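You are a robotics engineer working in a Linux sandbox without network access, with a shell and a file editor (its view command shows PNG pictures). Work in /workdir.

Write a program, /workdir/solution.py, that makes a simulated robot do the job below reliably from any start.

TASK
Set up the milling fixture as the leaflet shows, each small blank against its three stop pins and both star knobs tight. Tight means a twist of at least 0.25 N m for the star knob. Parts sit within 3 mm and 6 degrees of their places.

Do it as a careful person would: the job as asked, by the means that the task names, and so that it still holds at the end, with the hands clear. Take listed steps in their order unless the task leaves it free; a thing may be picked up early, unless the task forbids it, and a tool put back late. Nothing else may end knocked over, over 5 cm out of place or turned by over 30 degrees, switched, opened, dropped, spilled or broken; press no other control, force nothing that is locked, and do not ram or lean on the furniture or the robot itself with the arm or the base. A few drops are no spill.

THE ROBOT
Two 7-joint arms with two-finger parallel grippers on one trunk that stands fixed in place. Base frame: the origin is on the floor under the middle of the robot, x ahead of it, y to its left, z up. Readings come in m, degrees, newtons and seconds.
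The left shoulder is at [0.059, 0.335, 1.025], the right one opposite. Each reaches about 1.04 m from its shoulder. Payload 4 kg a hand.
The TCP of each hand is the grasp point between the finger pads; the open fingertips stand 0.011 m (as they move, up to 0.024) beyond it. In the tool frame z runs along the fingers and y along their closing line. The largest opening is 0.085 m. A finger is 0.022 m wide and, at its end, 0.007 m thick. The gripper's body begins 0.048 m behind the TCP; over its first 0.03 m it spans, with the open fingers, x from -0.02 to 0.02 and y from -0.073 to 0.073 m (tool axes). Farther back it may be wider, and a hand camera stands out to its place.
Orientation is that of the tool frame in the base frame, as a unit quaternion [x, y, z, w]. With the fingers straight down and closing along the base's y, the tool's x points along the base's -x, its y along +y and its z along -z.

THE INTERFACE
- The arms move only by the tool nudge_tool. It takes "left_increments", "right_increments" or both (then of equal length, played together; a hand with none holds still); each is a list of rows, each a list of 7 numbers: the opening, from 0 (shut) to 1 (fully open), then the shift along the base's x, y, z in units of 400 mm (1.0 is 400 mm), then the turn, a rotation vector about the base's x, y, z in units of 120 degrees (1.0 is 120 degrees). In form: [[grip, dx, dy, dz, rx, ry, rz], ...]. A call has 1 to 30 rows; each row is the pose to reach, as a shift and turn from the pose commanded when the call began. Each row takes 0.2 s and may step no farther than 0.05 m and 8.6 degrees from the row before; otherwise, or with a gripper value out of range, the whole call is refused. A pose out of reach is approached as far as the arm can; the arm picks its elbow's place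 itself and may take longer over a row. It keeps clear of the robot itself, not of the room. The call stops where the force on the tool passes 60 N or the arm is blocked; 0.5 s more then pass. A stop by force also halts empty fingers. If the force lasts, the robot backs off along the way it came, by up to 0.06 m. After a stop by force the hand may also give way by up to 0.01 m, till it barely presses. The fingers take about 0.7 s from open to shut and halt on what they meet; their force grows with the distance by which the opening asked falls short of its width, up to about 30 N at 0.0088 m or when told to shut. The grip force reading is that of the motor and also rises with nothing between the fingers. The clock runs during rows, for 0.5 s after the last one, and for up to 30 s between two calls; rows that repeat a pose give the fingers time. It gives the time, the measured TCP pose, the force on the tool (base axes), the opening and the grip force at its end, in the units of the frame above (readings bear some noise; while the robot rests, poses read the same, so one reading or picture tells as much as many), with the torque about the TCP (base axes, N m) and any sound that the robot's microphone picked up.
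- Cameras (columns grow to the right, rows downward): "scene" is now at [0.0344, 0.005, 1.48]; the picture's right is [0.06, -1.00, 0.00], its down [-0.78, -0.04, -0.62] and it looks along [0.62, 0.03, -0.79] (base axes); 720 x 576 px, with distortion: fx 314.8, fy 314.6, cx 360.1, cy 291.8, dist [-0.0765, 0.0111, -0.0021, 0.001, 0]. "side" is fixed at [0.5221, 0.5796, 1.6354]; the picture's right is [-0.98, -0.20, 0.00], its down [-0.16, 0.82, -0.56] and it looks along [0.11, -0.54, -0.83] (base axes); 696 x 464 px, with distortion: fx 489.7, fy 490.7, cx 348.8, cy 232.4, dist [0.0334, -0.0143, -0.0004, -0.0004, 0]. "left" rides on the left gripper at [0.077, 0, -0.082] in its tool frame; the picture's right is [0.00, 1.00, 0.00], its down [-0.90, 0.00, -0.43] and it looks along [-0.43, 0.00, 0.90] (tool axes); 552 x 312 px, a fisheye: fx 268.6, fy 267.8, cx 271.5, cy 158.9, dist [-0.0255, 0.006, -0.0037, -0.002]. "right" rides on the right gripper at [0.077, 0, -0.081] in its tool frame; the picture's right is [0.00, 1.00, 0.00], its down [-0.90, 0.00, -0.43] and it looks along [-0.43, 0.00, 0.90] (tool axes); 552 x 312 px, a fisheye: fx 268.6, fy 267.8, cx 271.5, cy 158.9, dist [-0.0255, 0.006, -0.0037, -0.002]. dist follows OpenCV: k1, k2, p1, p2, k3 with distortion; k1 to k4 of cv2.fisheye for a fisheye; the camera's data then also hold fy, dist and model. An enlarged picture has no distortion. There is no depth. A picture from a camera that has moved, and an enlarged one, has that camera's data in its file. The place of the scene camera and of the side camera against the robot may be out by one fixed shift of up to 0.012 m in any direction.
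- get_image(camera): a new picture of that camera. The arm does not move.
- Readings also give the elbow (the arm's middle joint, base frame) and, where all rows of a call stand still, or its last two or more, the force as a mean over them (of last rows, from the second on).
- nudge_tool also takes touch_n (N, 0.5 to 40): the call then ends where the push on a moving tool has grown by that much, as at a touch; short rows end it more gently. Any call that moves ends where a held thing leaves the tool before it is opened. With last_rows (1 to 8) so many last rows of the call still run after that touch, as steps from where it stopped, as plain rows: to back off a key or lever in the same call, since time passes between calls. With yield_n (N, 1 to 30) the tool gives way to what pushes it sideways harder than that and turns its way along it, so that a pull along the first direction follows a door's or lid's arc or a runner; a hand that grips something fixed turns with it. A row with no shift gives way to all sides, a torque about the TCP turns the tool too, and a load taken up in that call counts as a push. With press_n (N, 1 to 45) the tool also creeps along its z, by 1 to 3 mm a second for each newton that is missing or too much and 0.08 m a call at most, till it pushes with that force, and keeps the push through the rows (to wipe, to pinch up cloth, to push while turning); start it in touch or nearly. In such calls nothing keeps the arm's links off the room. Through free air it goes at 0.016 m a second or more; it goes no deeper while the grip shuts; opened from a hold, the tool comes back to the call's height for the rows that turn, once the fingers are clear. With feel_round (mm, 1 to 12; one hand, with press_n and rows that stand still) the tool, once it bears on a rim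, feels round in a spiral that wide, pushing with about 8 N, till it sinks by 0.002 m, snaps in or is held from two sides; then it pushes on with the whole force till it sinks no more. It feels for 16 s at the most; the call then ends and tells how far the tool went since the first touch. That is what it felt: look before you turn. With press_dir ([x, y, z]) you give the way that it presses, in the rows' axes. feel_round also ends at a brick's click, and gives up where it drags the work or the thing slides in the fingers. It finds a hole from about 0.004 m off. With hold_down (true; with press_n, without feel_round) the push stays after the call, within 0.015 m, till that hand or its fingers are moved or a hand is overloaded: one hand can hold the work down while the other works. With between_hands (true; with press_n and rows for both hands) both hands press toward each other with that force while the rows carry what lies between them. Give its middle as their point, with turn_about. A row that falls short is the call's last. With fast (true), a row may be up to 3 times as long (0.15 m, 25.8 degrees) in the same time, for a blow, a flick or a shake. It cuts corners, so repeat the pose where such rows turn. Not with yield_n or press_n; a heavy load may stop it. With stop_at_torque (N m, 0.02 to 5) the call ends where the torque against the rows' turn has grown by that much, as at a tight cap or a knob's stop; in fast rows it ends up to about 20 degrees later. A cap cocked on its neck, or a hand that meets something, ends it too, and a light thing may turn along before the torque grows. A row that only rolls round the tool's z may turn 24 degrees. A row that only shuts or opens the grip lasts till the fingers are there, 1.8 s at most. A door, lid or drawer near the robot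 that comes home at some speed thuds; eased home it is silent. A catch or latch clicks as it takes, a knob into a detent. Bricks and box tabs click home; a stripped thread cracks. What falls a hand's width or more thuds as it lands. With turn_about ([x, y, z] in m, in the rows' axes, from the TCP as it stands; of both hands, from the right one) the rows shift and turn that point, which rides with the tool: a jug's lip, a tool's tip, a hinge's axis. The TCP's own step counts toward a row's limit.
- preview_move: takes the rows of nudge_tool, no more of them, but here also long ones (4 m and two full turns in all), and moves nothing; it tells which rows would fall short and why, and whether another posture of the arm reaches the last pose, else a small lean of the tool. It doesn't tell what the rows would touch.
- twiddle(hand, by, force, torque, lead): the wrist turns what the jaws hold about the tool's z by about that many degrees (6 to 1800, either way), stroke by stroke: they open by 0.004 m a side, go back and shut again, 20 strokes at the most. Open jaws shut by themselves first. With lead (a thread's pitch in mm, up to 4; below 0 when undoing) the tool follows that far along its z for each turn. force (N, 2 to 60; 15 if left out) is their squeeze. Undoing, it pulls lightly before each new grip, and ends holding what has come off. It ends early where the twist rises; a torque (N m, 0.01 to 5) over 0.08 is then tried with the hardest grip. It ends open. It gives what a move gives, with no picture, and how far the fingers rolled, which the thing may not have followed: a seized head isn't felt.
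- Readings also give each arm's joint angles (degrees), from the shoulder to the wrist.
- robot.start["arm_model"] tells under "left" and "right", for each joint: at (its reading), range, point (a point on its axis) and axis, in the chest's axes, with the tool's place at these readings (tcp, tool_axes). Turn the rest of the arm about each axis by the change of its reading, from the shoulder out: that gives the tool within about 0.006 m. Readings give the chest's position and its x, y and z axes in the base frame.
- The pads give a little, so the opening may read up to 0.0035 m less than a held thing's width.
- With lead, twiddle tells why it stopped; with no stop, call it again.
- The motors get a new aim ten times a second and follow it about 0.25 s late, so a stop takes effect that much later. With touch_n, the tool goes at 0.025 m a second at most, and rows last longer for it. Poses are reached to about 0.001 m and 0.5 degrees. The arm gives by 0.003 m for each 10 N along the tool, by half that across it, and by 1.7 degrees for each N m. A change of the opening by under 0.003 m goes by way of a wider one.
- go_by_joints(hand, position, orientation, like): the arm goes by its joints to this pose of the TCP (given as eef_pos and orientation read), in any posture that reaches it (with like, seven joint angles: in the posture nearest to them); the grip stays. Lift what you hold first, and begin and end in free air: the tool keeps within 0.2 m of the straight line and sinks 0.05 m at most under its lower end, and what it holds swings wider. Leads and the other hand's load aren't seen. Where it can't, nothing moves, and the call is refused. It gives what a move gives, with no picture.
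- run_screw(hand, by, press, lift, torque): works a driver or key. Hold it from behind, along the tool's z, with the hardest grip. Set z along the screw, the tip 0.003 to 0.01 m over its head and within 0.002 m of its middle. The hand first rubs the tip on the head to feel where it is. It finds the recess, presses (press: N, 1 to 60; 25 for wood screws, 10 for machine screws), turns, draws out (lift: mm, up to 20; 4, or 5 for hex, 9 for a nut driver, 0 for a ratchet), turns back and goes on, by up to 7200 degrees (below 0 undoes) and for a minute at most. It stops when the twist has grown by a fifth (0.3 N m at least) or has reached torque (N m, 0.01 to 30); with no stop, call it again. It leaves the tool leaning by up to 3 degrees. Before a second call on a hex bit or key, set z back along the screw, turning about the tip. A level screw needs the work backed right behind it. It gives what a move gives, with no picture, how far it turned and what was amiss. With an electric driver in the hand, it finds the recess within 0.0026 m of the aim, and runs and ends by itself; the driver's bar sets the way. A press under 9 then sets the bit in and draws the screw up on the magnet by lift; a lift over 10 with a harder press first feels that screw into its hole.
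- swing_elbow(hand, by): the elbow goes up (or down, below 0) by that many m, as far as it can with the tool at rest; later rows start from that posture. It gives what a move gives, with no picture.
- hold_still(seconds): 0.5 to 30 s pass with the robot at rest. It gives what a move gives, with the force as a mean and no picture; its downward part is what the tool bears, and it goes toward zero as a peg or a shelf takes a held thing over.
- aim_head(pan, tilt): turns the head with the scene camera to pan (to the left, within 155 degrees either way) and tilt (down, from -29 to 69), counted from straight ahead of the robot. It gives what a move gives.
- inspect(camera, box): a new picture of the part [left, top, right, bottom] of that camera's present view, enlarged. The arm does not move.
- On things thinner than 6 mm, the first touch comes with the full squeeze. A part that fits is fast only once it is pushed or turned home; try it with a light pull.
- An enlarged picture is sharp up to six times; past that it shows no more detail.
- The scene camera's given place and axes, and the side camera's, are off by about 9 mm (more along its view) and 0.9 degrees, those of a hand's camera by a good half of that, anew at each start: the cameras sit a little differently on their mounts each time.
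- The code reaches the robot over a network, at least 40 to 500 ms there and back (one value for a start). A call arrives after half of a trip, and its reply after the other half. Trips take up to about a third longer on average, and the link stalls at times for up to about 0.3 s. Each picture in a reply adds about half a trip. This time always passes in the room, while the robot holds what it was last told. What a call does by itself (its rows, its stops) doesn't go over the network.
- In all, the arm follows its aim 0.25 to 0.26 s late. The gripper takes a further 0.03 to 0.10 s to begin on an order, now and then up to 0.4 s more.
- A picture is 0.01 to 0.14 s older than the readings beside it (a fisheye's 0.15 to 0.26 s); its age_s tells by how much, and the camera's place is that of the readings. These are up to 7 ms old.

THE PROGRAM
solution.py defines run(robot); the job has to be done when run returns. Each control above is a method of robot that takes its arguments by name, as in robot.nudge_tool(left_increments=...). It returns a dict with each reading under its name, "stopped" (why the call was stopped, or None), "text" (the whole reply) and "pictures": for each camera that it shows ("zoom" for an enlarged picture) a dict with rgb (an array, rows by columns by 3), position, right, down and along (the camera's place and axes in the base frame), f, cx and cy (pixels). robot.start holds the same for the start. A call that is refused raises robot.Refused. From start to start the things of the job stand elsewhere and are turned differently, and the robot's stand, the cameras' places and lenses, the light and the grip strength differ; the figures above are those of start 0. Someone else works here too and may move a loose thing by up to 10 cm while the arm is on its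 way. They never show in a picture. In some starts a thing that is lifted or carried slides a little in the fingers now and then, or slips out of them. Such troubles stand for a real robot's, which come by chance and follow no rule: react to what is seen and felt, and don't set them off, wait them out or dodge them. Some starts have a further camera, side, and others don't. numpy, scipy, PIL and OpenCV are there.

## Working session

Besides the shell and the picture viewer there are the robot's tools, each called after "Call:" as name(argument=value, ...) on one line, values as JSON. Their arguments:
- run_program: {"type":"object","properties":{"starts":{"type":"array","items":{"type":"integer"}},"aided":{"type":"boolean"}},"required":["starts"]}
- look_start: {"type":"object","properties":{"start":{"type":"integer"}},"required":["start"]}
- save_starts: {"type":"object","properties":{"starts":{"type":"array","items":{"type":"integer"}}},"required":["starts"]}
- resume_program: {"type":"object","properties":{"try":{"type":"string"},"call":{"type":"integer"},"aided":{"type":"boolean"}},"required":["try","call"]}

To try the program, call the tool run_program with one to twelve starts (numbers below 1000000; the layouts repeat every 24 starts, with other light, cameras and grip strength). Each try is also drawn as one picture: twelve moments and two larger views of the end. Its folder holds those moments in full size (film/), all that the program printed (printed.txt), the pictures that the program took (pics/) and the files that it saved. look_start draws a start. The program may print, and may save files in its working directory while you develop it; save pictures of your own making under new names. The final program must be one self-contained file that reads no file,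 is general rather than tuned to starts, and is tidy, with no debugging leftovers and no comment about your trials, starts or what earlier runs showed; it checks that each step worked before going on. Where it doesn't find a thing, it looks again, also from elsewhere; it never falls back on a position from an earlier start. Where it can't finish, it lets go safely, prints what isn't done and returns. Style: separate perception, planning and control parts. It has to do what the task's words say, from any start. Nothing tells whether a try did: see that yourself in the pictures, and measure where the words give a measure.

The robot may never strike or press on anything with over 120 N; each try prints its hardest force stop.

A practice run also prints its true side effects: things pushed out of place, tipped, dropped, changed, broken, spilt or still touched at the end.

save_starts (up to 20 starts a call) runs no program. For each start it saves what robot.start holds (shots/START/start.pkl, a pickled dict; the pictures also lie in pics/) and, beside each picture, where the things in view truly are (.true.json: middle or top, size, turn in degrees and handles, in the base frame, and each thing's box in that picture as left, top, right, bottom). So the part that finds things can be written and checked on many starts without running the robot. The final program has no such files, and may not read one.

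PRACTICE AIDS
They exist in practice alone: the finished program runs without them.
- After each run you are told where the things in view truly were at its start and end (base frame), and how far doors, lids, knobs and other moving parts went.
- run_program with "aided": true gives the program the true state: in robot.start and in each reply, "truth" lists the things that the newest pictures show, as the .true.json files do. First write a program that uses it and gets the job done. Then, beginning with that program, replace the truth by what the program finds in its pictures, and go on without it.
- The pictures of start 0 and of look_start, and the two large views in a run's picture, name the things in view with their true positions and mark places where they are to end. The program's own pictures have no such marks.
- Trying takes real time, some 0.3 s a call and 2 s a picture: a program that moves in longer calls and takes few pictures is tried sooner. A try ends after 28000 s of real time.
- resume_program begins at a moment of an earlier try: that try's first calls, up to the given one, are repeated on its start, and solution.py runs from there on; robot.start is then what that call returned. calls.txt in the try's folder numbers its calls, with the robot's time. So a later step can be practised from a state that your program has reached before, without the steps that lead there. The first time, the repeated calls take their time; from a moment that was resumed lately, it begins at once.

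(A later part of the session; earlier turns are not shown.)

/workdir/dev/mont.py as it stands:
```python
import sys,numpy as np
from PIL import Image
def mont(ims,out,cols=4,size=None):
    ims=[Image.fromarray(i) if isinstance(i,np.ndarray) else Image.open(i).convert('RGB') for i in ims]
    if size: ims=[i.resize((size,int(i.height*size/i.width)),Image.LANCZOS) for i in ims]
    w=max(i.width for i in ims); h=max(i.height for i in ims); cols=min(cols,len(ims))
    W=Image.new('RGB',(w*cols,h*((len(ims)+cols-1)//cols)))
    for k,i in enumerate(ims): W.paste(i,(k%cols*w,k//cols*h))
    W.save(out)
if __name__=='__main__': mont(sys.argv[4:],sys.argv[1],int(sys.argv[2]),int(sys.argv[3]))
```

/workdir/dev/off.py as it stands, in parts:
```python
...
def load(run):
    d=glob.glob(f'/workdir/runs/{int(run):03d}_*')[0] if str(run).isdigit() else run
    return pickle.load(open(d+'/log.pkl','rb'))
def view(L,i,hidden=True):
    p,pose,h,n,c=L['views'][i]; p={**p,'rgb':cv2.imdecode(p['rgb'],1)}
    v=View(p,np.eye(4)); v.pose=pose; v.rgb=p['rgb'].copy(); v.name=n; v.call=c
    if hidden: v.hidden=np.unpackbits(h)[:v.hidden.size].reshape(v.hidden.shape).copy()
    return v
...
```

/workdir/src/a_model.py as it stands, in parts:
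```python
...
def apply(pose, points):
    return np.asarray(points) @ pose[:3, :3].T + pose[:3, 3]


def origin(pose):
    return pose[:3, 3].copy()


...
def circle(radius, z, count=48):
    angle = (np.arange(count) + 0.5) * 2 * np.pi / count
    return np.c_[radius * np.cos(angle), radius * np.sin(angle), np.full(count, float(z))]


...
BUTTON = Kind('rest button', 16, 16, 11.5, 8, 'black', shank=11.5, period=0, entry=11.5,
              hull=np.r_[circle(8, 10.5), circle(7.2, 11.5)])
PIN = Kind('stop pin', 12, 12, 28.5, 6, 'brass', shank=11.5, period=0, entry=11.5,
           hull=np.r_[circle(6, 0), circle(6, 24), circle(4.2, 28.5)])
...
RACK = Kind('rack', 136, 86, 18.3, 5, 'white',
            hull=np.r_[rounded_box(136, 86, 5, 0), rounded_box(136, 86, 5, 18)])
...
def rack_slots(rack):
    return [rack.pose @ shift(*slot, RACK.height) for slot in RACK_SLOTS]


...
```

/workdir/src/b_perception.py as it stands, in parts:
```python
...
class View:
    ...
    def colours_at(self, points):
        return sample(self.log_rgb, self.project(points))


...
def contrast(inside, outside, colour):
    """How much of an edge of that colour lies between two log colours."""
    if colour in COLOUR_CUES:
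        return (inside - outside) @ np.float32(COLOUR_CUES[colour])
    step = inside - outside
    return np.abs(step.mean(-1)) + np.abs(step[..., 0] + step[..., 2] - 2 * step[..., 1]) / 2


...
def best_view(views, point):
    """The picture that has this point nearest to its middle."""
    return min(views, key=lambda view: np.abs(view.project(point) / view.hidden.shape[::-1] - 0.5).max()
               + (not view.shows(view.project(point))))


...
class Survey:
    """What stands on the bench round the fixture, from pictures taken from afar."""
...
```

```bash
cd /workdir/src && cat e_job.py; cd ../dev; cat build.sh wrap.py drop1.py
```

```text
# ======================================================================================================
# The job
# ======================================================================================================

SEARCH_AREA = (450, -350), (1000, 400), 765     # corners and rough height of where a fixture can be worked on
SNUG = 0.9                      # the pins have play, so a blank is pushed this far past its first touch


class Job:
    def __init__(self, robot):
        self.arms = {side: Arm(robot, side) for side in SHOULDERS}
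        self.cameras = Cameras(robot)
        self.hands = {side: Hand(arm, self.cameras) for side, arm in self.arms.items()}
        self.plate = None
        self.views = []             # the scene camera's latest pictures of the bench
        self.loose = []             # what stands round the fixture
        self.fallen = []            # a peg that lies where it fell
        self.fitted = []            # parts that felt right in their places, but have not been seen there yet
        self.placed = []            # parts that have been seen in their places
        self.emptied = []           # places in the racks and the tray that a hand has gone to

    def obstacles(self):
        return fixture_things(self.plate) + self.loose + self.fitted + self.placed + list(map(bounds, self.fallen))

    def stock(self, kind):
        return [thing for thing in self.loose if thing.kind is kind]

    def park(self, side):
        arm = self.arms[side]
        if np.linalg.norm(difference(arm.pose, PARKED[side])[0]) > 20:
            self.hands[side].travel(PARKED[side], self.obstacles())
            arm.straighten()

    def use(self, side):
        """The hand on this side, with the other one out of its way."""
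        self.park('left' if side == 'right' else 'right')
        return self.hands[side]

    # ---- Getting ready ---------------------------------------------------------------------------------

    def turn_hands_round(self):
        """Brings the hand cameras to the far side, where they look down on a leaning hand's work."""
        for side, arm in self.arms.items():
            across = shift(*(origin(arm.pose) + origin(PARKED[side])) / 2) @ leaning(90 * inward(side), 0)
            if not arm.move(across, PARKED[side]):
                raise Trouble(f'the {side} hand could not be turned round')
            arm.straighten()

    def sight_plate(self):
        """The plate's rough pose and a sighting of its rings by the scene camera."""
        for pan, down in ((0, 50), (15, 45), (-15, 55), (0, 40)):
            plate = find_plate(self.cameras.scene(*SEARCH_AREA), *SEARCH_AREA)
            sighting = plate is not None and sight_rings('scene', self.cameras.scene(*plate_area(plate)), plate)
            if sighting:
                return plate, sighting
            self.cameras.turn_head(pan, down)
        raise Trouble('the fixture plate was not found')

    def measure_plate(self):
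        """Finds the plate, and calibrates all cameras on its rings."""
        plate, from_afar = self.sight_plate()
        sightings = []
        for side, arm in self.arms.items():
            for higher in (0, 25, 50):
                new = []
                for pose in calibration_poses(side, plate):
                    arm.move(raised(pose, higher), rest=3)
                    new.append(sight_rings(side, self.cameras.hand(arm, origin(plate), 115), plate))
                new = list(filter(None, new))
                result = calibrate_hands(sightings + new, plate) if len(new) >= 4 else None
                if result:
                    break
            arm.move(PARKED[side])
            arm.straighten()
            if not result:
                raise Trouble(f'the {side} camera could not measure the plate')
            sightings += new
            plate, mounts = result
            self.cameras.mounts.update(mounts)
        self.plate = plate
        self.cameras.mounts['scene'] = calibrate_fixed_camera(from_afar, plate)

    # ---- Looking ---------------------------------------------------------------------------------------

    def take_stock(self, goals=()):
        """With both hands out of the way, sees what is on the bench and which of the goals are filled."""
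        for side in self.arms:
            self.park(side)
        low, high = work_area(self.plate)
        middle, bench = self.plate[1, 3], self.plate[2, 3] - PLATE_THICKNESS
        self.views = [self.cameras.scene(low, (high[0], middle + 70), bench),
                      self.cameras.scene((low[0], middle - 70), high, bench)]
        self.fallen = []
        self.loose = [thing for thing in Survey(self.views, self.plate).things if not thing.is_among(self.emptied)]
        if goals:
            view = self.cameras.scene(*plate_area(raised(self.plate, goals[0].pose[2, 3] - self.plate[2, 3])))
            for goal in goals:
                self.note(goal, find_at(view, goal))

    def note(self, goal, part):
        """Records the part that was seen at a goal, as placed or as still to be put right."""
        if part:
            offset, rotation = difference(goal.pose, part.pose)
            true = np.linalg.norm(offset) < 3.5 and (goal.kind.period != 180 or abs(rotation[2]) < 4)
            if true and (goal in self.fitted or goal.kind in (CLAMP, WASHER)):
                self.placed.append(goal)
            elif not goal.kind.shank:
                self.loose.append(part)
        self.fitted = without(goal, self.fitted)

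    def close_views(self, point):
        """Pictures of a point from three sides by a hand's camera; none if no hand reaches."""
        side, poses = plan_close_look(point, self.obstacles()) or (None, [])
        for pose in poses:
            self.use(side).travel(pose, self.obstacles(), 70)
            yield self.cameras.hand(self.arms[side], point, 70)

    def overviews(self):
        """Pictures of the whole bench from above, by the hands' cameras."""
        for side, arm in self.arms.items():
            for pose, target in overview_poses(side, self.plate):
                self.use(side).travel(pose, self.obstacles(), FULL_OPENING)
                yield self.cameras.hand(arm, target, 230)

    def search_goals(self, goals):
        """Looks from near by for parts at their goals."""
        for goal in goals:
            if not goal.is_among(self.loose):
                parts = (find_at(view, goal) for view in self.close_views(origin(goal.pose)))
                self.note(goal, next(filter(None, parts), None))

    def search_bench(self):
        """Looks from above for things that the scene camera has missed."""
        self.emptied = []
        self.loose += [thing for thing in Survey(list(self.overviews()), self.plate).things
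                       if not thing.is_among(self.loose)]

    def search_peg(self, kind):
        """Looks for a peg that is neither in its rack nor in its place."""
        for view in itertools.chain(self.views, self.overviews()):
            for spot in spot_fallen(view, kind, self.plate, self.obstacles())[:2]:
                peg = locate_fallen(list(self.close_views(spot)), kind, spot, self.obstacles())
                if peg:
                    return peg
        return None

    # ---- Working ---------------------------------------------------------------------------------------

    def open(self, goals):
        return [goal for goal in goals if goal not in self.placed]

    def do_step(self, goals):
        """One step of the leaflet: fits its parts, checks them by sight and makes good what went wrong."""
        for _ in range(14):
            try:
                self.advance(self.open(goals))
            except Trouble as trouble:
                print(f'Trying again, as {trouble}.')
                self.let_go()
            self.take_stock(self.open(goals))
            if not self.open(goals):
                return
        raise Trouble(f'a {goals[0].kind.name} could not be fitted')

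    def advance(self, goals):
        """Fits parts at the goals, or else does what makes a part ready to be taken."""
        kind = goals[0].kind

        def lacking():
            return len(self.stock(kind)) < len(self.open(goals))

        if lacking() and not kind.shank:
            self.search_goals(goals)
        if lacking() and (not kind.shank or len(self.stock(RACK)) < 2):
            self.search_bench()
        if lacking() and kind.shank and self.rescue(self.search_peg(kind), goals):
            return
        for goal in self.open(goals):
            there = [part for part in self.stock(kind) if goal.is_among([part])]
            transfer = plan_transfer(there or self.stock(kind), goal, self.obstacles())
            if transfer is None:
                self.drag_clear(goal)
                return
            self.fit(transfer, goal)

    def fit(self, transfer, goal):
        """Takes a part, brings it to its goal and seats it."""
        hand, kind, height = self.use(transfer.side), goal.kind, goal.pose[2, 3]
        if kind in (BUTTON, PIN, WASHER):
            self.emptied.append(transfer.part)
        hand.grip(transfer, self.obstacles())
        self.loose.remove(transfer.part)
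        if kind is BLANK:
            self.seat_blank(hand, transfer, goal)
        elif kind is KNOB:
            if not goal.is_among([transfer.part]):
                hand.bring(transfer.target, self.obstacles())
                if abs(hand.lower(height) - kind.entry) > 2.5:
                    raise Trouble('the star knob does not bear squarely on its stud')
            hand.screw_down(goal.pose)
            hand.release()
        else:
            hand.bring(transfer.target, self.obstacles())
            hand.insert(height + max(-0.3, 1 - lowest_pad_corner(transfer.grip, transfer.width)))
            hand.release()
        self.fitted.append(goal)

    def seat_blank(self, hand, transfer, goal):
        """Lays the held blank on its buttons and slides it against its pins, until it is seen to lie snug."""
        side = np.sign(apply(inverse(self.plate), origin(goal.pose))[1])
        toward_pins = self.plate[:3, :3] @ [1, side, 0]
        hand.bring(shift(*-2.5 * toward_pins) @ transfer.target, self.obstacles())
        if hand.lower(goal.pose[2, 3] - 1, (3.0, 6.0)) > 10:
            raise Trouble('the small blank did not come down on its buttons')
        hand.taken_from = None
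        for tries_left in (3, 2, 1, 0):
            hand.slide(shift(*SNUG * toward_pins) @ transfer.target)
            hand.release()
            blank = Thing(BLANK, hand.look(Thing(BLANK, transfer.target), 6.0))
            if np.abs(press_on_pins(blank, self.plate) - SNUG).max() < 0.85 or not tries_left:
                break
            hand.grip(replace(transfer, part=blank, play=LEAST_PLAY), [])

    def drag_clear(self, goal):
        """Slides a part away from whatever keeps the fingers from gripping it."""
        transfer = not goal.kind.shank and plan_drag(self.stock(goal.kind), goal, self.obstacles())
        if not transfer:
            raise Trouble(f'no {goal.kind.name} lies where it can be taken')
        self.use(transfer.side).drag(transfer, self.obstacles())

    def rescue(self, peg, goals):
        """Stands a stray peg in a free hole, or first lays it where that can be done. Tells if it moved it."""
        if peg is None:
            return False
        obstacles = self.obstacles()
        slots = [slot for rack in self.stock(RACK) for slot in rack_slots(rack)]
        holes = [hole for hole in slots + [goal.pose for goal in goals]
                 if floor_under(origin(hole), obstacles) < hole[2, 3] + 2]
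        self.emptied = []
        if tilt(peg.pose) < 6 and any(np.linalg.norm(origin(hole) - origin(peg.pose)) < 3 for hole in holes):
            self.placed += [goal for goal in goals if goal.is_among([peg])]
            self.loose += [] if peg.is_among(goals) else [peg]
            return False
        transfer = plan_standing_up(peg, holes, obstacles) or plan_laying_down(peg, self.plate, obstacles)
        self.fallen = [peg]
        if transfer is None:
            return False
        hand = self.use(transfer.side)
        hand.grip(transfer, self.obstacles())
        self.emptied.append(Thing(peg.kind, transfer.target))
        hand.bring(transfer.target, obstacles)
        hand.insert(transfer.target[2, 3])
        hand.release()
        return True

    def let_go(self):
        for hand in self.hands.values():
            try:
                hand.put_back(self.obstacles())
            except Trouble as trouble:
                print(f'While a part was being put back, {trouble}.')
                if hand.held:
                    hand.release()

    def report(self, trouble):
        missing = [(len(step) - sum(part.kind is step[0].kind for part in self.placed), step[0].kind.name)
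                   for step in leaflet_steps(np.eye(4))]
        print(f'Stopped, as {trouble}. Not fitted:', ', '.join(f'{count} x {name}' for count, name in missing if count))


def run(robot):
    job = Job(robot)
    try:
        job.turn_hands_round()
        job.measure_plate()
        job.take_stock()
        for goals in leaflet_steps(job.plate):
            job.do_step(goals)
        print('The fixture is set up.')
    except Trouble as trouble:
        job.report(trouble)
#!/bin/sh
# build.sh [final | extra.py]
cd /workdir
cat src/a_model.py src/b_perception.py src/c_planning.py src/d_control.py src/e_job.py > dev/core.py
if [ "$1" = final ]; then cp dev/core.py solution.py; else cat dev/core.py dev/wrap.py $1 > solution.py; fi
python3 -m py_compile solution.py && wc -l dev/core.py


# ---------------- development harness (not part of the final program) ----------------
import pickle as _pk, time as _time, traceback as _tb, sys as _sys
np.set_printoptions(precision=1, suppress=True, linewidth=200)
_LOG = []; _VIEWS = []; _FILE = [None]; _N = [0]
def _p(*a):
    if _FILE[0] is None: _FILE[0] = open('trace.txt', 'w')
    print(*a, file=_FILE[0], flush=True)
def _fmt(x):
    if isinstance(x, np.ndarray) and x.shape == (4, 4):
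        return f'<{x[0,3]:.1f} {x[1,3]:.1f} {x[2,3]:.1f} h{heading(x):.1f} t{np.degrees(np.arccos(min(1,abs(x[2,2])))):.1f}>'
    if isinstance(x, Thing): return x.kind.name + _fmt(x.pose)
    if isinstance(x, Kind): return x.name
    if isinstance(x, View): return f'view{getattr(x, "_id", "")}'
    if isinstance(x, Arm): return x.side
    if isinstance(x, (float, np.floating)): return f'{x:.2f}'
    if isinstance(x, (tuple, list)): return '(' + ', '.join(map(_fmt, x[:8])) + (' ...%d' % len(x) if len(x) > 8 else '') + ')' if len(x) < 5 and not any(isinstance(t, Thing) for t in x) else f'[{len(x)}]'
    if isinstance(x, dict): return str({k: _fmt(v) for k, v in x.items()})
    if isinstance(x, np.ndarray): return str(x) if x.size < 7 else f'arr{x.shape}'
    if hasattr(x, '__dataclass_fields__'): return type(x).__name__ + '(' + ', '.join(_fmt(getattr(x, k)) for k in x.__dataclass_fields__) + ')'
    return repr(x) if isinstance(x, (int, str, bool, type(None), np.bool_, np.integer)) else ''
def _trace(owner, name):
    f = owner.get(name) if isinstance(owner, dict) else getattr(owner, name, None)
    if f is None: return
    def g(*a, **k):
        t = _time.process_time()
        if not isinstance(owner, dict): _p('>>', name, *[_fmt(x) for x in a[1:]])
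        try: r = f(*a, **k)
        except Trouble as e:
            _p('!!', name, type(e).__name__, e); raise
        if isinstance(owner, dict) or r is not None: _p('  =', name, *[_fmt(x) for x in a], '->', _fmt(r), f'{_time.process_time()-t:.1f}s')
        return r
    if isinstance(owner, dict): owner[name] = g
    else: setattr(owner, name, g)
class _Robot:
    def __init__(s, r): s._r = r; s.start = r.start; s.Refused = r.Refused; s._truth = {}
    def __getattr__(s, name):
        f = getattr(s._r, name)
        def g(**k):
            _inject(k); r = f(**k); _N[0] += 1
            if 't' in r and name != 'aim_head':
                h = k.get('hand') or ('left' if 'left_increments' in k else 'right' if 'right_increments' in k else s._h); s._h = h
                rows = k.get(h + '_increments', [[0]*7]); o = {a: b for a, b in k.items() if 'increments' not in a and name != 'go_by_joints'}
                T = shift(*np.array(r[h+'_eef_pos'])*1000); T[:3,:3] = Rotation.from_quat(r[h+'_orientation']).as_matrix()
                extra = [l for l in r['text'].split('\n') if not l.startswith(('left_', 'right_', 'chest', 'head', 't:')) and 'joints allow' not in l]
                _p(f'{_N[0]} t{r["t"]} {h[0]} {"" if name=="nudge_tool" else name} n{len(rows)} g{rows[-1][0]*85:.0f} d{np.array(rows[-1][1:4])*400}', o or '', _fmt(T), 'F', np.array(r.get(h+'_mean force', r[h+'_force'])), 'T', r[h+'_wrist_torque'], f'w{r[h+"_gripper_width"]*1000:.1f}/{r[h+"_gripper_force"]:.0f}', ('q %s' % [int(v) for v in r[h+'_joint angles']]) if len(rows) > 12 or name != 'nudge_tool' else '', ('STOP ' + r['stopped'].split(': ', 1)[-1].replace('the force on the tool changed by as much as was asked', 'touch').split('; the commanded')[0]) if r['stopped'] else '', [l for l in extra if l != r['stopped']]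 or '')
            for i, t in enumerate(r.get('truth') or []):
                key = (t['name'], tuple(t['centre']), t.get('tilt'))
                if not any(k[0] == key[0] and np.abs(np.subtract(k[1], key[1])).max() < (0.0005 if 'blank' in k[0] and k[1][2] > .78 else 0.0015) and abs((k[2] or 0) - (key[2] or 0)) < 2 for k in s._truth):
                    s._truth[key] = 1
                    _p('      truth', t['name'], t['centre'], 'yaw', t.get('yaw'), 'tilt', t.get('tilt'), {a: b for a, b in t.items() if a not in ('name', 'centre', 'yaw', 'tilt', 'size', 'foot_top_z', 'box')} or '')
            if name == 'inspect': _LOG.append(r['pictures']['zoom'])
            return r
        return g
def _install():
    enlarge = Cameras.enlarge
    def e(s, *a):
        v = enlarge(s, *a); v._id = len(_VIEWS); _VIEWS.append((_LOG[-1], v.pose, v.hidden, a[0], _N[0])); return v
    Cameras.enlarge = e
    for n in _FUNCS: _trace(globals(), n)
    for c in _CLASSES:
        c = globals().get(c)
        for n in list(vars(c)) if c else []:
            if callable(vars(c)[n]) and not n.startswith('_') and n not in _QUIET and not isinstance(vars(c)[n], staticmethod): _trace(c, n)
    init = Survey.__init__
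    def si(s, *a, **k):
        loc = globals()['locate']; globals()['locate'] = _locate0
        try: init(s, *a, **k)
        finally: globals()['locate'] = loc
        _p('  survey', _fmt(a[0]), ' '.join(_fmt(t) for t in s.things if t.kind not in (PIN, BUTTON, RIB)), sum(t.kind is BUTTON for t in s.things), sum(t.kind is PIN for t in s.things))
    Survey.__init__ = si
    fr = sight_rings
    def fr2(*a):
        loc = globals()['locate']; globals()['locate'] = _locate0
        try: return fr(*a)
        finally: globals()['locate'] = loc
    globals()['sight_rings'] = fr2
    ji = Job.__init__
    def j(s, *a): ji(s, *a); _JOB.append(s)
    Job.__init__ = j
    def snap(name):
        f = getattr(Job, name)
        def g(s, *a):
            _SNAP[_N[0]] = dict(loose=_pack(s.loose), placed=_pack(s.placed), fitted=_pack(s.fitted)); _p('## snapshot', _N[0], len(s.placed), len(s.fitted))
            if name == 'fit' and _DROP.get(a[1].kind):
                _ARM[0] = a[0].side if _DROP[a[1].kind].pop(0) else None
            return f(s, *a)
        setattr(Job, name, g)
    snap('fit'); snap('advance')
    hv = Cameras.hand
    def h(s, arm, *a):
        v = hv(s, arm, *a); _VIEWS[v._id] = _VIEWS[v._id][:2] + (v.hidden,) + _VIEWS[v._id][3:]; hd = _JOB[0].hands[arm.side].held
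        _TOOLS[v._id] = (arm.pose, arm.width, hd and _pack([hd])[0]); return v
    Cameras.hand = h
_SNAP = {}; _TOOLS = {}; _DROP = {}; _ARM = [None]; _RNG = np.random.default_rng()
def _inject(k):
    if not _ARM[0] or 'touch_n' in k: return
    h = _JOB[0].hands[_ARM[0]]; rows = k.get(_ARM[0] + '_increments')
    if h.held and rows and len(rows) > 6:
        i = _RNG.integers(0, len(rows) - 2); _ARM[0] = None; _p('## DROP row', i, 'of', len(rows))
        rows += [list(rows[-1]) for _ in range(min(3, 30 - len(rows)))]
        for r in rows[i:i + 2]: r[0] = (h.arm.width + 10) / 85
def _pack(things): return [(t.kind.name, t.kind.length, t.kind.width, t.kind.height, t.pose.copy()) for t in things]
def _unpack(items):
    known = {k.name: k for k in globals().values() if isinstance(k, Kind)}
    return [Thing(known.get(n) or Kind(n, l, w, h, 1), p) for n, l, w, h, p in items]
def _restore(robot, state):
    robot.start = {**robot.start, 'pictures': {n: {**p, 'rgb': np.zeros(p['rgb'], np.uint8)} for n, p in state['lenses'].items()}}
    job = Job(robot); job.plate = state['plate']; job.cameras.mounts = state['mounts']; _N[0] = state['call']
    job.loose = _unpack(state['loose']); job.steps = leaflet_steps(job.plate)
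    same = lambda items: [g for s in job.steps for g in s if any(np.allclose(g.pose, t.pose) for t in _unpack(items))]
    job.placed = same(state['placed']); job.fitted = same(state.get('fitted', []))
    for a in job.arms.values(): a.opening = 0.0 if a.read('gripper_force') > 10 else min(85.0, a.width)
    return job
_JOB = []; _locate0 = locate
_FUNCS = ['locate', 'calibrate_hands', 'plan_drag', 'spot_fallen', 'locate_fallen', 'settled', 'plan_standing_up', 'plan_laying_down', 'press_on_pins']
_CLASSES = ['Job', 'Hand']; _QUIET = ['obstacles', 'look', 'stock', 'use', 'open', 'note', 'close_views', 'overviews', 'sight_plate', 'release', 'check_hold', 'park', 'travel', 'rise']
_run0 = run
def run(robot):
    _install(); t0 = _time.time()
    try: globals().get('_main', _run0)(_Robot(robot))
    except Exception as e: print('CRASH', repr(e)[:100]); _p(_tb.format_exc())
    finally:
        j = _JOB[0] if _JOB else None
        _pk.dump(dict(views=[({**p, 'rgb': cv2.imencode('.png', p['rgb'])[1]}, pose, np.packbits(h), n, c) for p, pose, h, n, c in _VIEWS], plate=j and j.plate, mounts=j and j.cameras.mounts, snap=_SNAP, tools=_TOOLS, lenses=j and {n: {**p, 'rgb': p['rgb'].shape} for n, p in j.cameras.lenses.items()}), open('log.pkl', 'wb'))
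        print(f'real {_time.time()-t0:.0f}s cpu {_time.process_time():.0f}s')
def _main(robot):
    _DROP.update({BUTTON: list(_RNG.permutation([1,1,1,0,0,0])), PIN: list(_RNG.permutation([1,1,0,0,0,0]))})
    job = Job(robot); job.turn_hands_round(); job.measure_plate(); job.take_stock()
    for goals in leaflet_steps(job.plate):
        try: job.do_step(goals)
        except Trouble as t:
            job.report(t)
            if goals[0].kind is not BUTTON: return
        if goals[0].kind is PIN and len(job.placed) < 12: return
```

```bash
cd /workdir/dev; for f in off.py fal.py plan_test.py resume.py ed.py ev.py; do echo "=== $f"; cat $f; done; cat /tmp/body.py; ls ../runs; nproc
```

```text
=== off.py
"""offline helpers"""
import sys,glob,pickle; sys.path.insert(0,'/workdir/dev')
import core; from core import *
from mont import mont
np.set_printoptions(precision=2,suppress=True,linewidth=200)
def load(run):
    d=glob.glob(f'/workdir/runs/{int(run):03d}_*')[0] if str(run).isdigit() else run
    return pickle.load(open(d+'/log.pkl','rb'))
def view(L,i,hidden=True):
    p,pose,h,n,c=L['views'][i]; p={**p,'rgb':cv2.imdecode(p['rgb'],1)}
    v=View(p,np.eye(4)); v.pose=pose; v.rgb=p['rgb'].copy(); v.name=n; v.call=c
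    if hidden: v.hidden=np.unpackbits(h)[:v.hidden.size].reshape(v.hidden.shape).copy()
    return v
def draw(v,things,col=(255,0,255),r=0):
    for t in things:
        if t.kind.hull is None: pts=rounded_box(t.kind.length,t.kind.width,1,0); cv2.polylines(v.rgb,[np.round(v.project(apply(t.pose,pts))).astype('i4')],True,(0,255,255)); continue
        for u in v.project(apply(t.pose,outline(v,t.kind,t.pose)[0])): cv2.circle(v.rgb,tuple(np.round(u).astype(int).tolist()),r,col,-1)
    return v.rgb
def edge_hidden(v):
    cv2.drawContours(v.rgb,cv2.findContours(v.hidden,cv2.RETR_LIST,cv2.CHAIN_APPROX_NONE)[0],-1,(0,200,255)); return v.rgb
def f(x): return f'<{x[0,3]:.1f} {x[1,3]:.1f} {x[2,3]:.1f} h{heading(x):.1f} t{np.degrees(np.arccos(np.clip(x[2,2],-1,1))):.1f}>'
=== fal.py
"""fal.py RUN [k ...]: close views of fallen pegs with masks and fit"""
from off import *
import re
known={k.name:k for k in vars(core).values() if isinstance(k,Kind)}
def unpack(items): return [Thing(known.get(n) or Kind(n,l,w,h,1),p) for n,l,w,h,p in items]
O=[]
for a in sys.argv[1:]:
    r,_,ks=a.partition(':'); d='/workdir/runs/'+r; L=load(d); T=open(d+'/trace.txt').read()
    for m in re.finditer(r'= locate_fallen \(view(\d+).*?\) ([a-z ]+) \[(.*?)\]',T):
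        i=int(m[1])
        if ks and str(i) not in ks.split(','): continue
        kind=known[m[2]]; p=np.array(m[3].split(),float); vs=[view(L,i+k) for k in range(3)]
        c=[c for c in L['snap'] if c<=vs[0].call]; things=fixture_things(L['plate'])+(sum([unpack(x) for x in L['snap'][max(c)].values()],[]) if c else [])
        core._dbg=[]; mini=core.minimize
        def mm(*a,**k): x=mini(*a,**k); core._dbg.append(x.fun); return x
        pm=core.peg_mask; M=[]
        def pp(v,*a): x=pm(v,*a); M.append((v,x)); return x
        core.minimize=mm; core.peg_mask=pp; peg=locate_fallen(vs,kind,p,things); core.minimize=mini; core.peg_mask=pm
        print(r,i,peg and f(peg.pose),np.array(core._dbg))
        for v,mask in M[-3:]:
            edge_hidden(v); cv2.drawContours(v.rgb,cv2.findContours(np.uint8(mask),0,1)[0],-1,(255,0,0),2)
            for s in peg_solids(kind) if peg else []: cv2.polylines(v.rgb,[cv2.convexHull(np.int32(v.project(apply(peg.pose,s))))],True,(0,255,0),2)
            cv2.putText(v.rgb,str(i),(5,50),0,2,(255,255,0),3); O.append(v.rgb)
mont(O,'/tmp/m0.png',6 if len(O)>9 else 3,250 if len(O)>9 else 400)
=== plan_test.py
from off import *
import time
from collections import Counter
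for r in sys.argv[1:]:
    r,_,i=r.partition(':'); i=int(i or 14)
    L=load(r); vs=[view(L,i,False),view(L,i+1,False)]; plate=L['plate']; t0=time.time(); loose=Survey(vs,plate).things; placed=[]
    print(r,{k[-5:]:v for k,v in Counter(t.kind.name for t in loose).items()},f'{time.time()-t0:.1f}s',[[s for v in vs for s in spot_fallen(v,k,plate,fixture_things(plate)+loose)] for k in (BUTTON,PIN)] if i==14 else '')
    for g in sum(leaflet_steps(plate),[]):
        t0=time.time(); ob=fixture_things(plate)+loose+placed; parts=[t for t in loose if t.kind is g.kind]
        T=plan_transfer(parts,g,ob); placed.append(g)
        if T is None:
            if not parts: continue
            D=plan_drag(parts,g,ob); print('  NONE',g.kind.name,D and (f(D.part.pose),f(D.target),f(D.target@D.grip)),f'{time.time()-t0:.1f}s',end=' '); continue
        loose.remove(T.part); a=T.part.pose@T.grip
        print(f'{T.side[0]}{T.cost:.1f}/{180-tilt(a):.0f}/{T.play}',end=' ')
    print()
=== resume.py
"""resume.py RUN CALL body.py : builds solution.py that restores the job's state at the last snapshot <= CALL and runs body (job, robot in scope)"""
import sys,pickle,base64,os,textwrap
from off import load
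L=load(sys.argv[1]); call=int(sys.argv[2]); k=max(c for c in L['snap'] if c<=call)
st=dict(plate=L['plate'],mounts=L['mounts'],lenses=L['lenses'],call=call,**L['snap'][k])
body=open(sys.argv[3]).read() if len(sys.argv)>3 else "for goals in job.steps:\n    if job.open(goals): job.do_step(goals)\n"
open('/tmp/extra.py','w').write(f"def _main(robot):\n    job = _restore(robot, _pk.loads(__import__('base64').b64decode({base64.b64encode(pickle.dumps(st))!r})))\n"+textwrap.indent(body,'    '))
os.system('/workdir/dev/build.sh /tmp/extra.py')
=== ed.py
def sub(fn,a,b,n=1):
    fn=__import__('glob').glob(f'/workdir/src/{fn}_*.py')[0] if len(fn)==1 else fn
    s=open(fn).read(); assert s.count(a)>=1,('missing',a); assert n==0 or s.count(a)==n,('count',s.count(a),a); open(fn,'w').write(s.replace(a,b))
def between(fn,a,b,new):
    fn=__import__('glob').glob(f'/workdir/src/{fn}_*.py')[0] if len(fn)==1 else fn
    s=open(fn).read(); i=s.index(a); j=s.index(b,i+1) if b else len(s); open(fn,'w').write(s[:i]+new+s[j:])
=== ev.py
"""ev.py RUN... : compact story of the troubles"""
import sys,re
for r in sys.argv[1:]:
    print('=====',r); call=0; last=None; seen=set(); pend=[]
    def out(s):
        global last
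        if s!=last: print(call,s)
        last=s
    for l in open(f'/workdir/runs/{r}/trace.txt'):
        l=l.strip(); m=re.match(r'(\d+) t',l)
        if m:
            call=int(m[1])
            if 'feel_round' in l: out('feel '+l[l.index('<'):][:260])
            continue
        rd=lambda s:re.sub(r'(\d)\.\d+',r'\1',s).replace('rest button','B').replace('stop pin','P')
        if l.startswith('## DROP'): out('DROP')
        elif l.startswith('!! advance') or 'Error' in l: out(l[11:])
        elif l.startswith('= locate_fallen'):
            res=l.split('-> ')[1].rsplit(' ',1)[0]; v=re.search(r'view(\d+)',l); sp=rd(re.search(r'\[.*?\]',l)[0])
            if ' t0.0' in res or not v: continue
            key=re.sub(r'\d\b','',sp+rd(res))
            if key not in seen: out(f'v{v[1]} '+(sp if res=='None' else '')+rd(res))
            seen.add(key)
        elif l.startswith(('= plan_standing','= plan_laying')):
            m=re.search(r"Transfer\('(\w).*?<.*?>, <.* h(\S+) t(\S+)>, (\S+), (<.*?>), (\S+),",l)
            if m: out(f'   {l[7:12]} {m[1]} gh{m[2]} gt{m[3]} w{m[4]} {rd(m[5])} c{m[6]}')
            elif 'laying' in l: out('   no plan')
goals = job.steps[0]
job.take_stock(job.open(goals))
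for _ in range(4):
    if len(job.stock(BUTTON)) >= len(job.open(goals)): break
    try: job.rescue(job.search_peg(job.open(goals)), job.open(goals))
    except Trouble as t: print(t); job.let_go()
    job.take_stock(job.open(goals))
002_start0
003_start0
004_start0
005_start0
006_start0
007_start0
008_start10
008_start11
008_start2
008_start4
008_start7
008_start8
009_start4
010_start4
011_start0
011_start1
011_start3
011_start5
011_start8
011_start9
012_start1
013_start1
014_start1
015_start0
015_start10
015_start11
015_start27
015_start28
015_start3
015_start4
015_start7
016_start2
017_start4
018_start2
018_start5
018_start6
018_start9
2
```

```bash
cd /workdir/dev; cat > pegstat.py <<'EOF'
from off import *
import glob
rows=[]
for d in sorted(glob.glob('../runs/0*')):
    try: L=load(d)
    except Exception as e: continue
    if not L.get('plate') is not None or len(L['views'])<16: continue
    idx=[i for i in range(12,min(20,len(L['views'])-1)) if L['views'][i][3]=='scene' and L['views'][i+1][3]=='scene']
    if not idx or L['views'][0][3]!='scene' or L['views'][3][3]=='scene': continue
    i=idx[0]
    vs=[view(L,i,False),view(L,i+1,False)]; S=Survey(vs,L['plate']); out={'b':[], 'p':[]}
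    for rack in [t for t in S.things if t.kind is RACK]:
        for hole in rack_slots(rack):
            v=best_view(vs,origin(hole)); ground=np.median(v.colours_at(apply(hole,circle(16,0,16))),axis=0)
            for kind,cue,least in ((PIN,'yellow',0.35),(BUTTON,'black',0.55)):
                c=[np.median(contrast(v.colours_at(apply(hole,circle(3,z,12))),ground,cue)) for z in (3,kind.height-1,kind.height+0.72*kind.width,kind.height+kind.width)]
                if min(c[:2])>least: out['p' if kind is PIN else 'b'].append(c); break
    print(d[8:],*[f'{k}{len(x)} min foot/top {np.min(x,0)[:2]} max ratio {np.max(np.array(x)[:,2:]/np.array(x)[:,1:2],0)}' for k,x in out.items() if x])
EOF
python3 pegstat.py
```

```text
Traceback (most recent call last):
  File "/workdir/dev/pegstat.py", line 7, in <module>
    if not L.get('plate') is not None or len(L['views'])<16: continue
           ^^^^^
AttributeError: 'list' object has no attribute 'get'
```

```bash
cd /workdir/dev; python3 ev.py 018_start2 018_start5 018_start6 018_start9 | cut -c1-130; python3 fal.py 018_start2:65 018_start5:153
```

```text
===== 018_start2
49 DROP
50 Trouble a rest button slipped out of the fingers
69 DROP
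70 Trouble a rest button slipped out of the fingers
89 DROP
90 Trouble a rest button slipped out of the fingers
141 Trouble no rest button lies where it can be taken
209 DROP
210 Trouble a stop pin slipped out of the fingers
219 v65 P<783 113 771 h-112 t90>
219    no plan
219 Trouble no stop pin lies where it can be taken
229 v71 P<783 113 771 h-112 t90>
229    no plan
229 Trouble no stop pin lies where it can be taken
239 v77 P<784 113 771 h67 t90>
239    no plan
239 Trouble no stop pin lies where it can be taken
249    no plan
249 Trouble no stop pin lies where it can be taken
259    no plan
259 Trouble no stop pin lies where it can be taken
269    no plan
269 Trouble no stop pin lies where it can be taken
279 v101 P<783 113 771 h68 t90>
279    no plan
279 Trouble no stop pin lies where it can be taken
289    no plan
289 Trouble no stop pin lies where it can be taken
299    no plan
299 Trouble no stop pin lies where it can be taken
309    no plan
309 Trouble no stop pin lies where it can be taken
319    no plan
319 Trouble no stop pin lies where it can be taken
329    no plan
329 Trouble no stop pin lies where it can be taken
339    no plan
339 Trouble no stop pin lies where it can be taken
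===== 018_start5
37 DROP
38 Trouble a rest button slipped out of the fingers
48 v20 B<731 43 770 h121 t90>
48    stand l gh-180.0 gt30.0 w16 <608 233 759 h122 t0> c9.08
54 Trouble a rest button slipped out of the fingers
64    layin l gh0.0 gt40.0 w16 <574 449 751 h90 t65> c1.60
83 v32 B<570 455 748 h-86 t90>
83    stand l gh-0.0 gt60.0 w16 <722 93 770 h-14 t0> c6.60
103    layin l gh0.0 gt40.0 w16 <574 449 751 h90 t65> c1.62
122 v44 B<572 446 748 h87 t90>
122    stand l gh0.0 gt60.0 w16 <722 93 770 h-14 t0> c5.97
126 Trouble the fingers missed the rest button
138 v50 B<562 383 748 h-141 t90>
138    stand l gh0.0 gt60.0 w16 <722 93 770 h-14 t0> c5.52
158    layin l gh0.0 gt40.0 w16 <574 449 751 h90 t65> c1.56
178 v62 B<572 446 748 h-89 t90>
178    stand l gh0.0 gt60.0 w16 <722 93 770 h-14 t0> c6.04
197    layin l gh0.0 gt40.0 w16 <574 449 751 h90 t65> c1.65
217 v74 B<574 446 748 h90 t90>
217    stand l gh-0.0 gt60.0 w16 <722 93 770 h-14 t0> c6.04
237    layin l gh0.0 gt40.0 w16 <574 449 751 h90 t65> c1.55
259    stand l gh0.0 gt60.0 w16 <722 93 770 h-14 t0> c6.03
279    layin l gh-0.0 gt40.0 w16 <574 449 751 h90 t65> c1.59
285 Trouble a rest button slipped out of the fingers
318 DROP
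319 Trouble a stop pin slipped out of the fingers
328 v104 P<689 87 771 h74 t90>
328    stand l gh0.0 gt60.0 w12 <688 -32 766 h-29 t0> c3.55
334 Trouble a stop pin slipped out of the fingers
344 v110 P<754 178 746 h75 t90>
344    layin l gh180.0 gt70.0 w12 <574 474 746 h15 t90> c2.63
363 v116 P<574 475 746 h15 t90>
363    stand l gh0.0 gt60.0 w12 <688 -32 766 h-29 t0> c2.57
382 v122 [703 -32 771]None
389 v125 [1042  456  746]None
411 v135 [698 -40 771]None
421 v139 [694 -20 771]None
432 v144 [960 -51 819]None
452 DROP
453 Trouble a stop pin slipped out of the fingers
463 v153 P<788 -88 746 h-1 t90>
463    no plan
478 Trouble no stop pin lies where it can be taken
487 v160 P<788 -88 746 h178 t90>
487    no plan
487 Trouble no stop pin lies where it can be taken
497    no plan
497 Trouble no stop pin lies where it can be taken
507 v172 P<788 -88 746 h178 t90>
507    no plan
507 Trouble no stop pin lies where it can be taken
517    no plan
517 Trouble no stop pin lies where it can be taken
528    no plan
528 Trouble no stop pin lies where it can be taken
538    no plan
538 Trouble no stop pin lies where it can be taken
548    no plan
548 Trouble no stop pin lies where it can be taken
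558    no plan
558 Trouble no stop pin lies where it can be taken
===== 018_start6
47 DROP
48 Trouble a rest button slipped out of the fingers
57    stand l gh180.0 gt5.0 w16 <639 225 759 h169 t0> c1.39
73 feel <649.2 223.6 797.1 h-10.9 t5.4> F [-0.2  0.2  7.6] T [0.12, 0.08, -0.02] w16.0/37   ['the left tool went since the first t
75 Trouble the rest button did not go home
90    layin r gh0.0 gt60.0 w16 <574 -350 752 h75 t65> c5.37
112 v36 B<577 -346 748 h73 t90>
112    stand r gh0.0 gt60.0 w16 <688 -0 770 h30 t0> c6.77
133    layin r gh-0.0 gt40.0 w16 <599 -350 752 h75 t65> c1.47
152 v48 B<598 -353 748 h77 t90>
152    stand r gh0.0 gt60.0 w16 <688 -0 770 h30 t0> c6.10
197 Trouble no rest button lies where it can be taken
235 DROP
236 Trouble a rest button slipped out of the fingers
246    layin l gh-0.0 gt40.0 w16 <574 450 752 h90 t65> c1.62
274 DROP
275 Trouble a rest button slipped out of the fingers
285 v89 B<724 107 773 h-45 t90>
285    layin l gh180.0 gt70.0 w16 <574 475 748 h15 t90> c0.20
304 v95 B<573 475 748 h14 t90>
304    stand l gh0.0 gt60.0 w16 <639 224 764 h-11 t0> c5.47
337 Trouble no rest button lies where it can be taken
362 DROP
363 Trouble a stop pin slipped out of the fingers
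402 DROP
403 Trouble a stop pin slipped out of the fingers
===== 018_start9
47 DROP
48 Trouble a rest button slipped out of the fingers
75 DROP
76 Trouble a rest button slipped out of the fingers
85    layin r gh-0.0 gt40.0 w16 <674 -375 751 h75 t65> c1.58
105 v37 B<674 -379 748 h72 t90>
105    stand r gh0.0 gt60.0 w16 <561 223 763 h49 t0> c6.21
143 DROP
144 Trouble a rest button slipped out of the fingers
153    stand l gh180.0 gt20.0 w16 <606 226 761 h169 t0> c1.01
164 feel <611.8 224.8 807.0 h-10.6 t20.5> F [-0.4  0.1  7.8] T [0.08, -0.05, -0.05] w16.0/35   ['the left tool went since the firs
166 Trouble the rest button did not go home
182 v58 B<680 58 773 h-34 t90>
182    layin l gh180.0 gt30.0 w16 <574 474 748 h15 t90> c5.10
201 v64 B<575 474 748 h14 t90>
201    stand l gh-0.0 gt60.0 w16 <722 93 770 h-15 t0> c5.54
220    layin l gh-0.0 gt40.0 w16 <574 449 751 h90 t65> c1.56
242 v76 B<574 444 748 h88 t90>
242    stand l gh-0.0 gt60.0 w16 <722 93 770 h-15 t0> c6.00
261    layin l gh0.0 gt40.0 w16 <574 449 751 h90 t65> c1.52
282 v88 B<574 444 748 h87 t90>
282    stand l gh-0.0 gt60.0 w16 <722 93 770 h-15 t0> c5.98
301    layin l gh-0.0 gt40.0 w16 <574 449 751 h90 t65> c1.54
321 v100 B<574 444 748 h-90 t90>
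321    stand l gh0.0 gt60.0 w16 <722 93 770 h-15 t0> c6.01
351 DROP
352 Trouble a stop pin slipped out of the fingers
361 v111 P<600 -214 764 h-98 t90>
361    layin r gh110.0 gt90.0 w40.00 <574 -350 746 h-90 t90> c3.14
365 Trouble the fingers missed the stop pin
376 v117 P<612 -201 764 h-107 t90>
376    stand r gh-0.0 gt60.0 w12 <688 -32 766 h30 t0> c9.64
395 v123 [704 -33 771]None
408 v129 [1043  455  746]None
426 v138 [889.   81 817]None
436 v142 [698 -41 771]None
446 v146 [695 -21 771]None
495 DROP
496 Trouble a stop pin slipped out of the fingers
505 v159 P<711 -127 746 h75 t90>
505    layin r gh180.0 gt70.0 w12 <574 -325 746 h0 t90> c0.85
524 v165 P<576 -326 746 h-0 t90>
524    stand r gh0.0 gt60.0 w12 <621 -245 760 h9 t0> c2.20
554 Trouble no stop pin lies where it can be taken
586 v189 [1043  453.   746]None
598    layin r gh0.0 gt40.0 w12 <574 -375 756 h75 t65> c1.63
620 v200 P<569 -392 746 h77 t90>
620    stand r gh0.0 gt60.0 w12 <622 -246 760 h9 t0> c3.09
018_start2 65 <783.9 113.2 771.1 h-112.0 t90.0> [0.18 0.12 0.18 0.18 0.12]
018_start5 153 <788.6 -88.5 746.1 h-1.7 t90.0> [0.21 0.21 0.25 0.26 0.21]
```

View /tmp/m0.png

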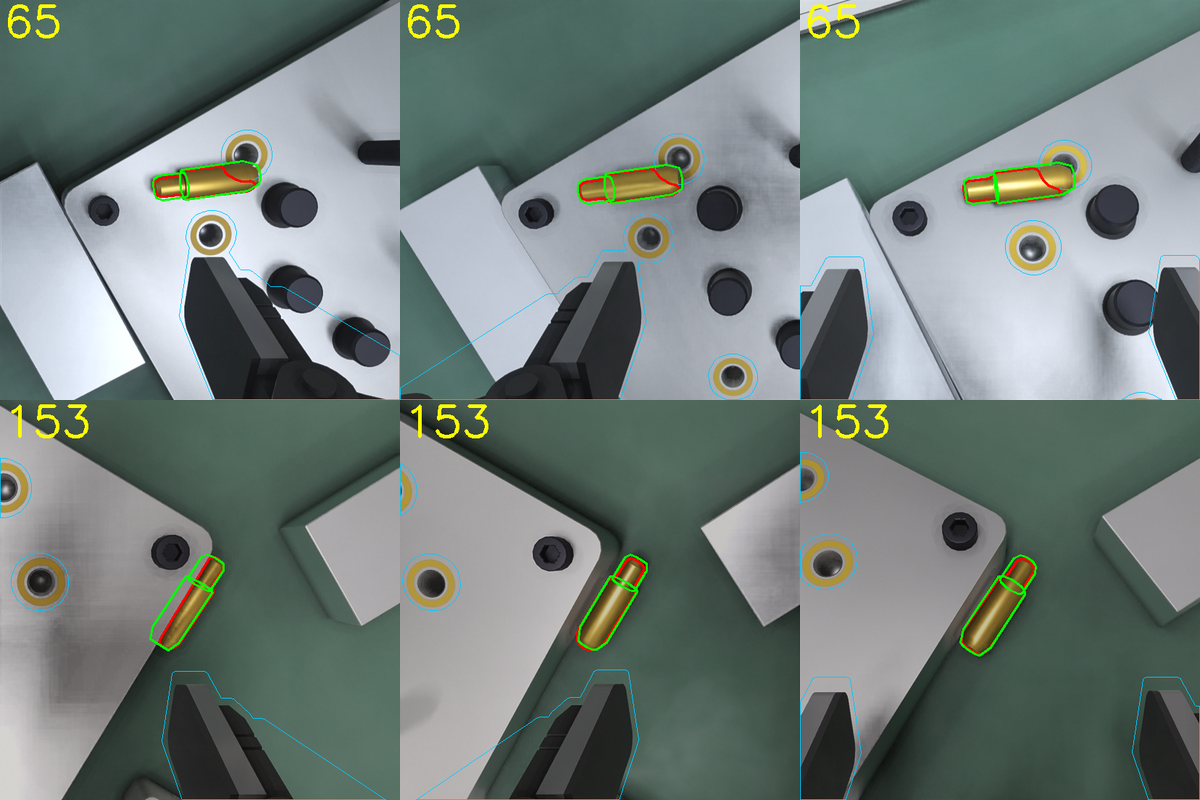

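```bash
cd /workdir/dev; sed -i "s#glob.glob('../runs/0\*')#glob.glob('../runs/01[158]*')+glob.glob('../runs/008*')#" pegstat.py; python3 pegstat.py
```

```text
008_start10 p6 min foot/top [0.81 0.7 ] max ratio [0.01 0.01]
008_start11 p6 min foot/top [0.81 0.72] max ratio [0.01 0.01]
008_start2 p6 min foot/top [0.81 0.73] max ratio [ 0. -0.]
008_start4 p6 min foot/top [0.81 0.73] max ratio [0.01 0.01]
008_start7 p6 min foot/top [0.79 0.68] max ratio [0. 0.]
008_start8 p6 min foot/top [0.83 0.74] max ratio [0.01 0.  ]
011_start1 p6 min foot/top [0.81 0.71] max ratio [0.01 0.  ]
011_start3 p6 min foot/top [0.85 0.8 ] max ratio [0.01 0.  ]
011_start5 p6 min foot/top [0.82 0.68] max ratio [0. 0.]
011_start8 p6 min foot/top [0.83 0.73] max ratio [0. 0.]
011_start9 p6 min foot/top [0.83 0.7 ] max ratio [0.   0.01]
015_start0 p6 min foot/top [0.81 0.77] max ratio [0. 0.]
015_start10 p6 min foot/top [0.81 0.71] max ratio [0.01 0.  ]
015_start11 p6 min foot/top [0.81 0.74] max ratio [0. 0.]
015_start27 p6 min foot/top [0.81 0.74] max ratio [0.01 0.01]
015_start28 p6 min foot/top [0.82 0.77] max ratio [0.01 0.01]
015_start3 p6 min foot/top [0.85 0.8 ] max ratio [0.01 0.01]
015_start4 p6 min foot/top [0.81 0.73] max ratio [0.01 0.  ]
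015_start7 p6 min foot/top [0.79 0.7 ] max ratio [0.01 0.  ]
018_start2 b6 min foot/top [1.32 1.32] max ratio [0.42 0.46] p6 min foot/top [0.81 0.69] max ratio [0. 0.]
018_start5 b6 min foot/top [1.32 1.32] max ratio [0.01 0.39] p6 min foot/top [0.82 0.7 ] max ratio [ 0. -0.]
018_start6 b6 min foot/top [1.37 1.37] max ratio [0.01 0.47] p6 min foot/top [0.83 0.77] max ratio [0. 0.]
018_start9 b6 min foot/top [1.37 1.38] max ratio [0.29 0.49] p6 min foot/top [0.85 0.71] max ratio [0.01 0.01]
```

```bash
cd /workdir/dev; sed -i "s#i=idx\[0\]#i=idx[-1]#; s#range(12,min(20#range(12,min(17#" pegstat.py; python3 pegstat.py
```

```text
008_start10 b6 min foot/top [1.38 1.39] max ratio [0.01 0.43] p6 min foot/top [0.81 0.7 ] max ratio [0.01 0.01]
008_start11 b6 min foot/top [1.35 1.35] max ratio [0.48 0.54] p6 min foot/top [0.81 0.72] max ratio [0.01 0.01]
008_start2 b6 min foot/top [1.35 1.35] max ratio [0.42 0.46] p6 min foot/top [0.81 0.73] max ratio [ 0. -0.]
008_start4 b6 min foot/top [1.38 1.38] max ratio [0.01 0.39] p6 min foot/top [0.81 0.73] max ratio [0.01 0.01]
008_start7 b6 min foot/top [1.34 1.35] max ratio [0.43 0.5 ] p6 min foot/top [0.79 0.68] max ratio [0. 0.]
008_start8 b6 min foot/top [1.42 1.41] max ratio [0.63 0.65] p6 min foot/top [0.83 0.74] max ratio [0.01 0.  ]
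011_start1 b6 min foot/top [1.37 1.38] max ratio [0.11 0.54] p6 min foot/top [0.81 0.71] max ratio [0.01 0.  ]
011_start3 b6 min foot/top [1.33 1.32] max ratio [0.47 0.46] p6 min foot/top [0.85 0.8 ] max ratio [0.01 0.  ]
011_start5 b6 min foot/top [1.36 1.37] max ratio [0.01 0.4 ] p6 min foot/top [0.82 0.68] max ratio [0. 0.]
011_start8 b6 min foot/top [1.4 1.4] max ratio [0.63 0.64] p6 min foot/top [0.83 0.73] max ratio [0. 0.]
011_start9 b6 min foot/top [1.38 1.39] max ratio [0.3  0.51] p6 min foot/top [0.83 0.7 ] max ratio [0.   0.01]
015_start0 b6 min foot/top [1.39 1.38] max ratio [0.47 0.47] p6 min foot/top [0.81 0.77] max ratio [0. 0.]
015_start10 b6 min foot/top [1.37 1.38] max ratio [0.01 0.45] p6 min foot/top [0.81 0.71] max ratio [0.01 0.  ]
015_start11 b6 min foot/top [1.36 1.35] max ratio [0.5  0.54] p6 min foot/top [0.81 0.74] max ratio [0. 0.]
015_start27 b6 min foot/top [1.38 1.37] max ratio [0.49 0.49] p6 min foot/top [0.81 0.74] max ratio [0.01 0.01]
015_start28 b6 min foot/top [1.39 1.39] max ratio [0.01 0.4 ] p6 min foot/top [0.82 0.77] max ratio [0.01 0.01]
015_start3 b6 min foot/top [1.33 1.31] max ratio [0.46 0.45] p6 min foot/top [0.85 0.8 ] max ratio [0.01 0.01]
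015_start4 b6 min foot/top [1.38 1.38] max ratio [0.02 0.39] p6 min foot/top [0.81 0.73] max ratio [0.01 0.  ]
015_start7 b6 min foot/top [1.35 1.36] max ratio [0.44 0.51] p6 min foot/top [0.79 0.7 ] max ratio [0.01 0.  ]
018_start2 b6 min foot/top [1.32 1.32] max ratio [0.42 0.46] p6 min foot/top [0.81 0.69] max ratio [0. 0.]
018_start5 b6 min foot/top [1.32 1.32] max ratio [0.01 0.39] p6 min foot/top [0.82 0.7 ] max ratio [ 0. -0.]
018_start6 b6 min foot/top [1.37 1.37] max ratio [0.01 0.47] p6 min foot/top [0.83 0.77] max ratio [0. 0.]
018_start9 b6 min foot/top [1.37 1.38] max ratio [0.29 0.49] p6 min foot/top [0.85 0.71] max ratio [0.01 0.01]
```

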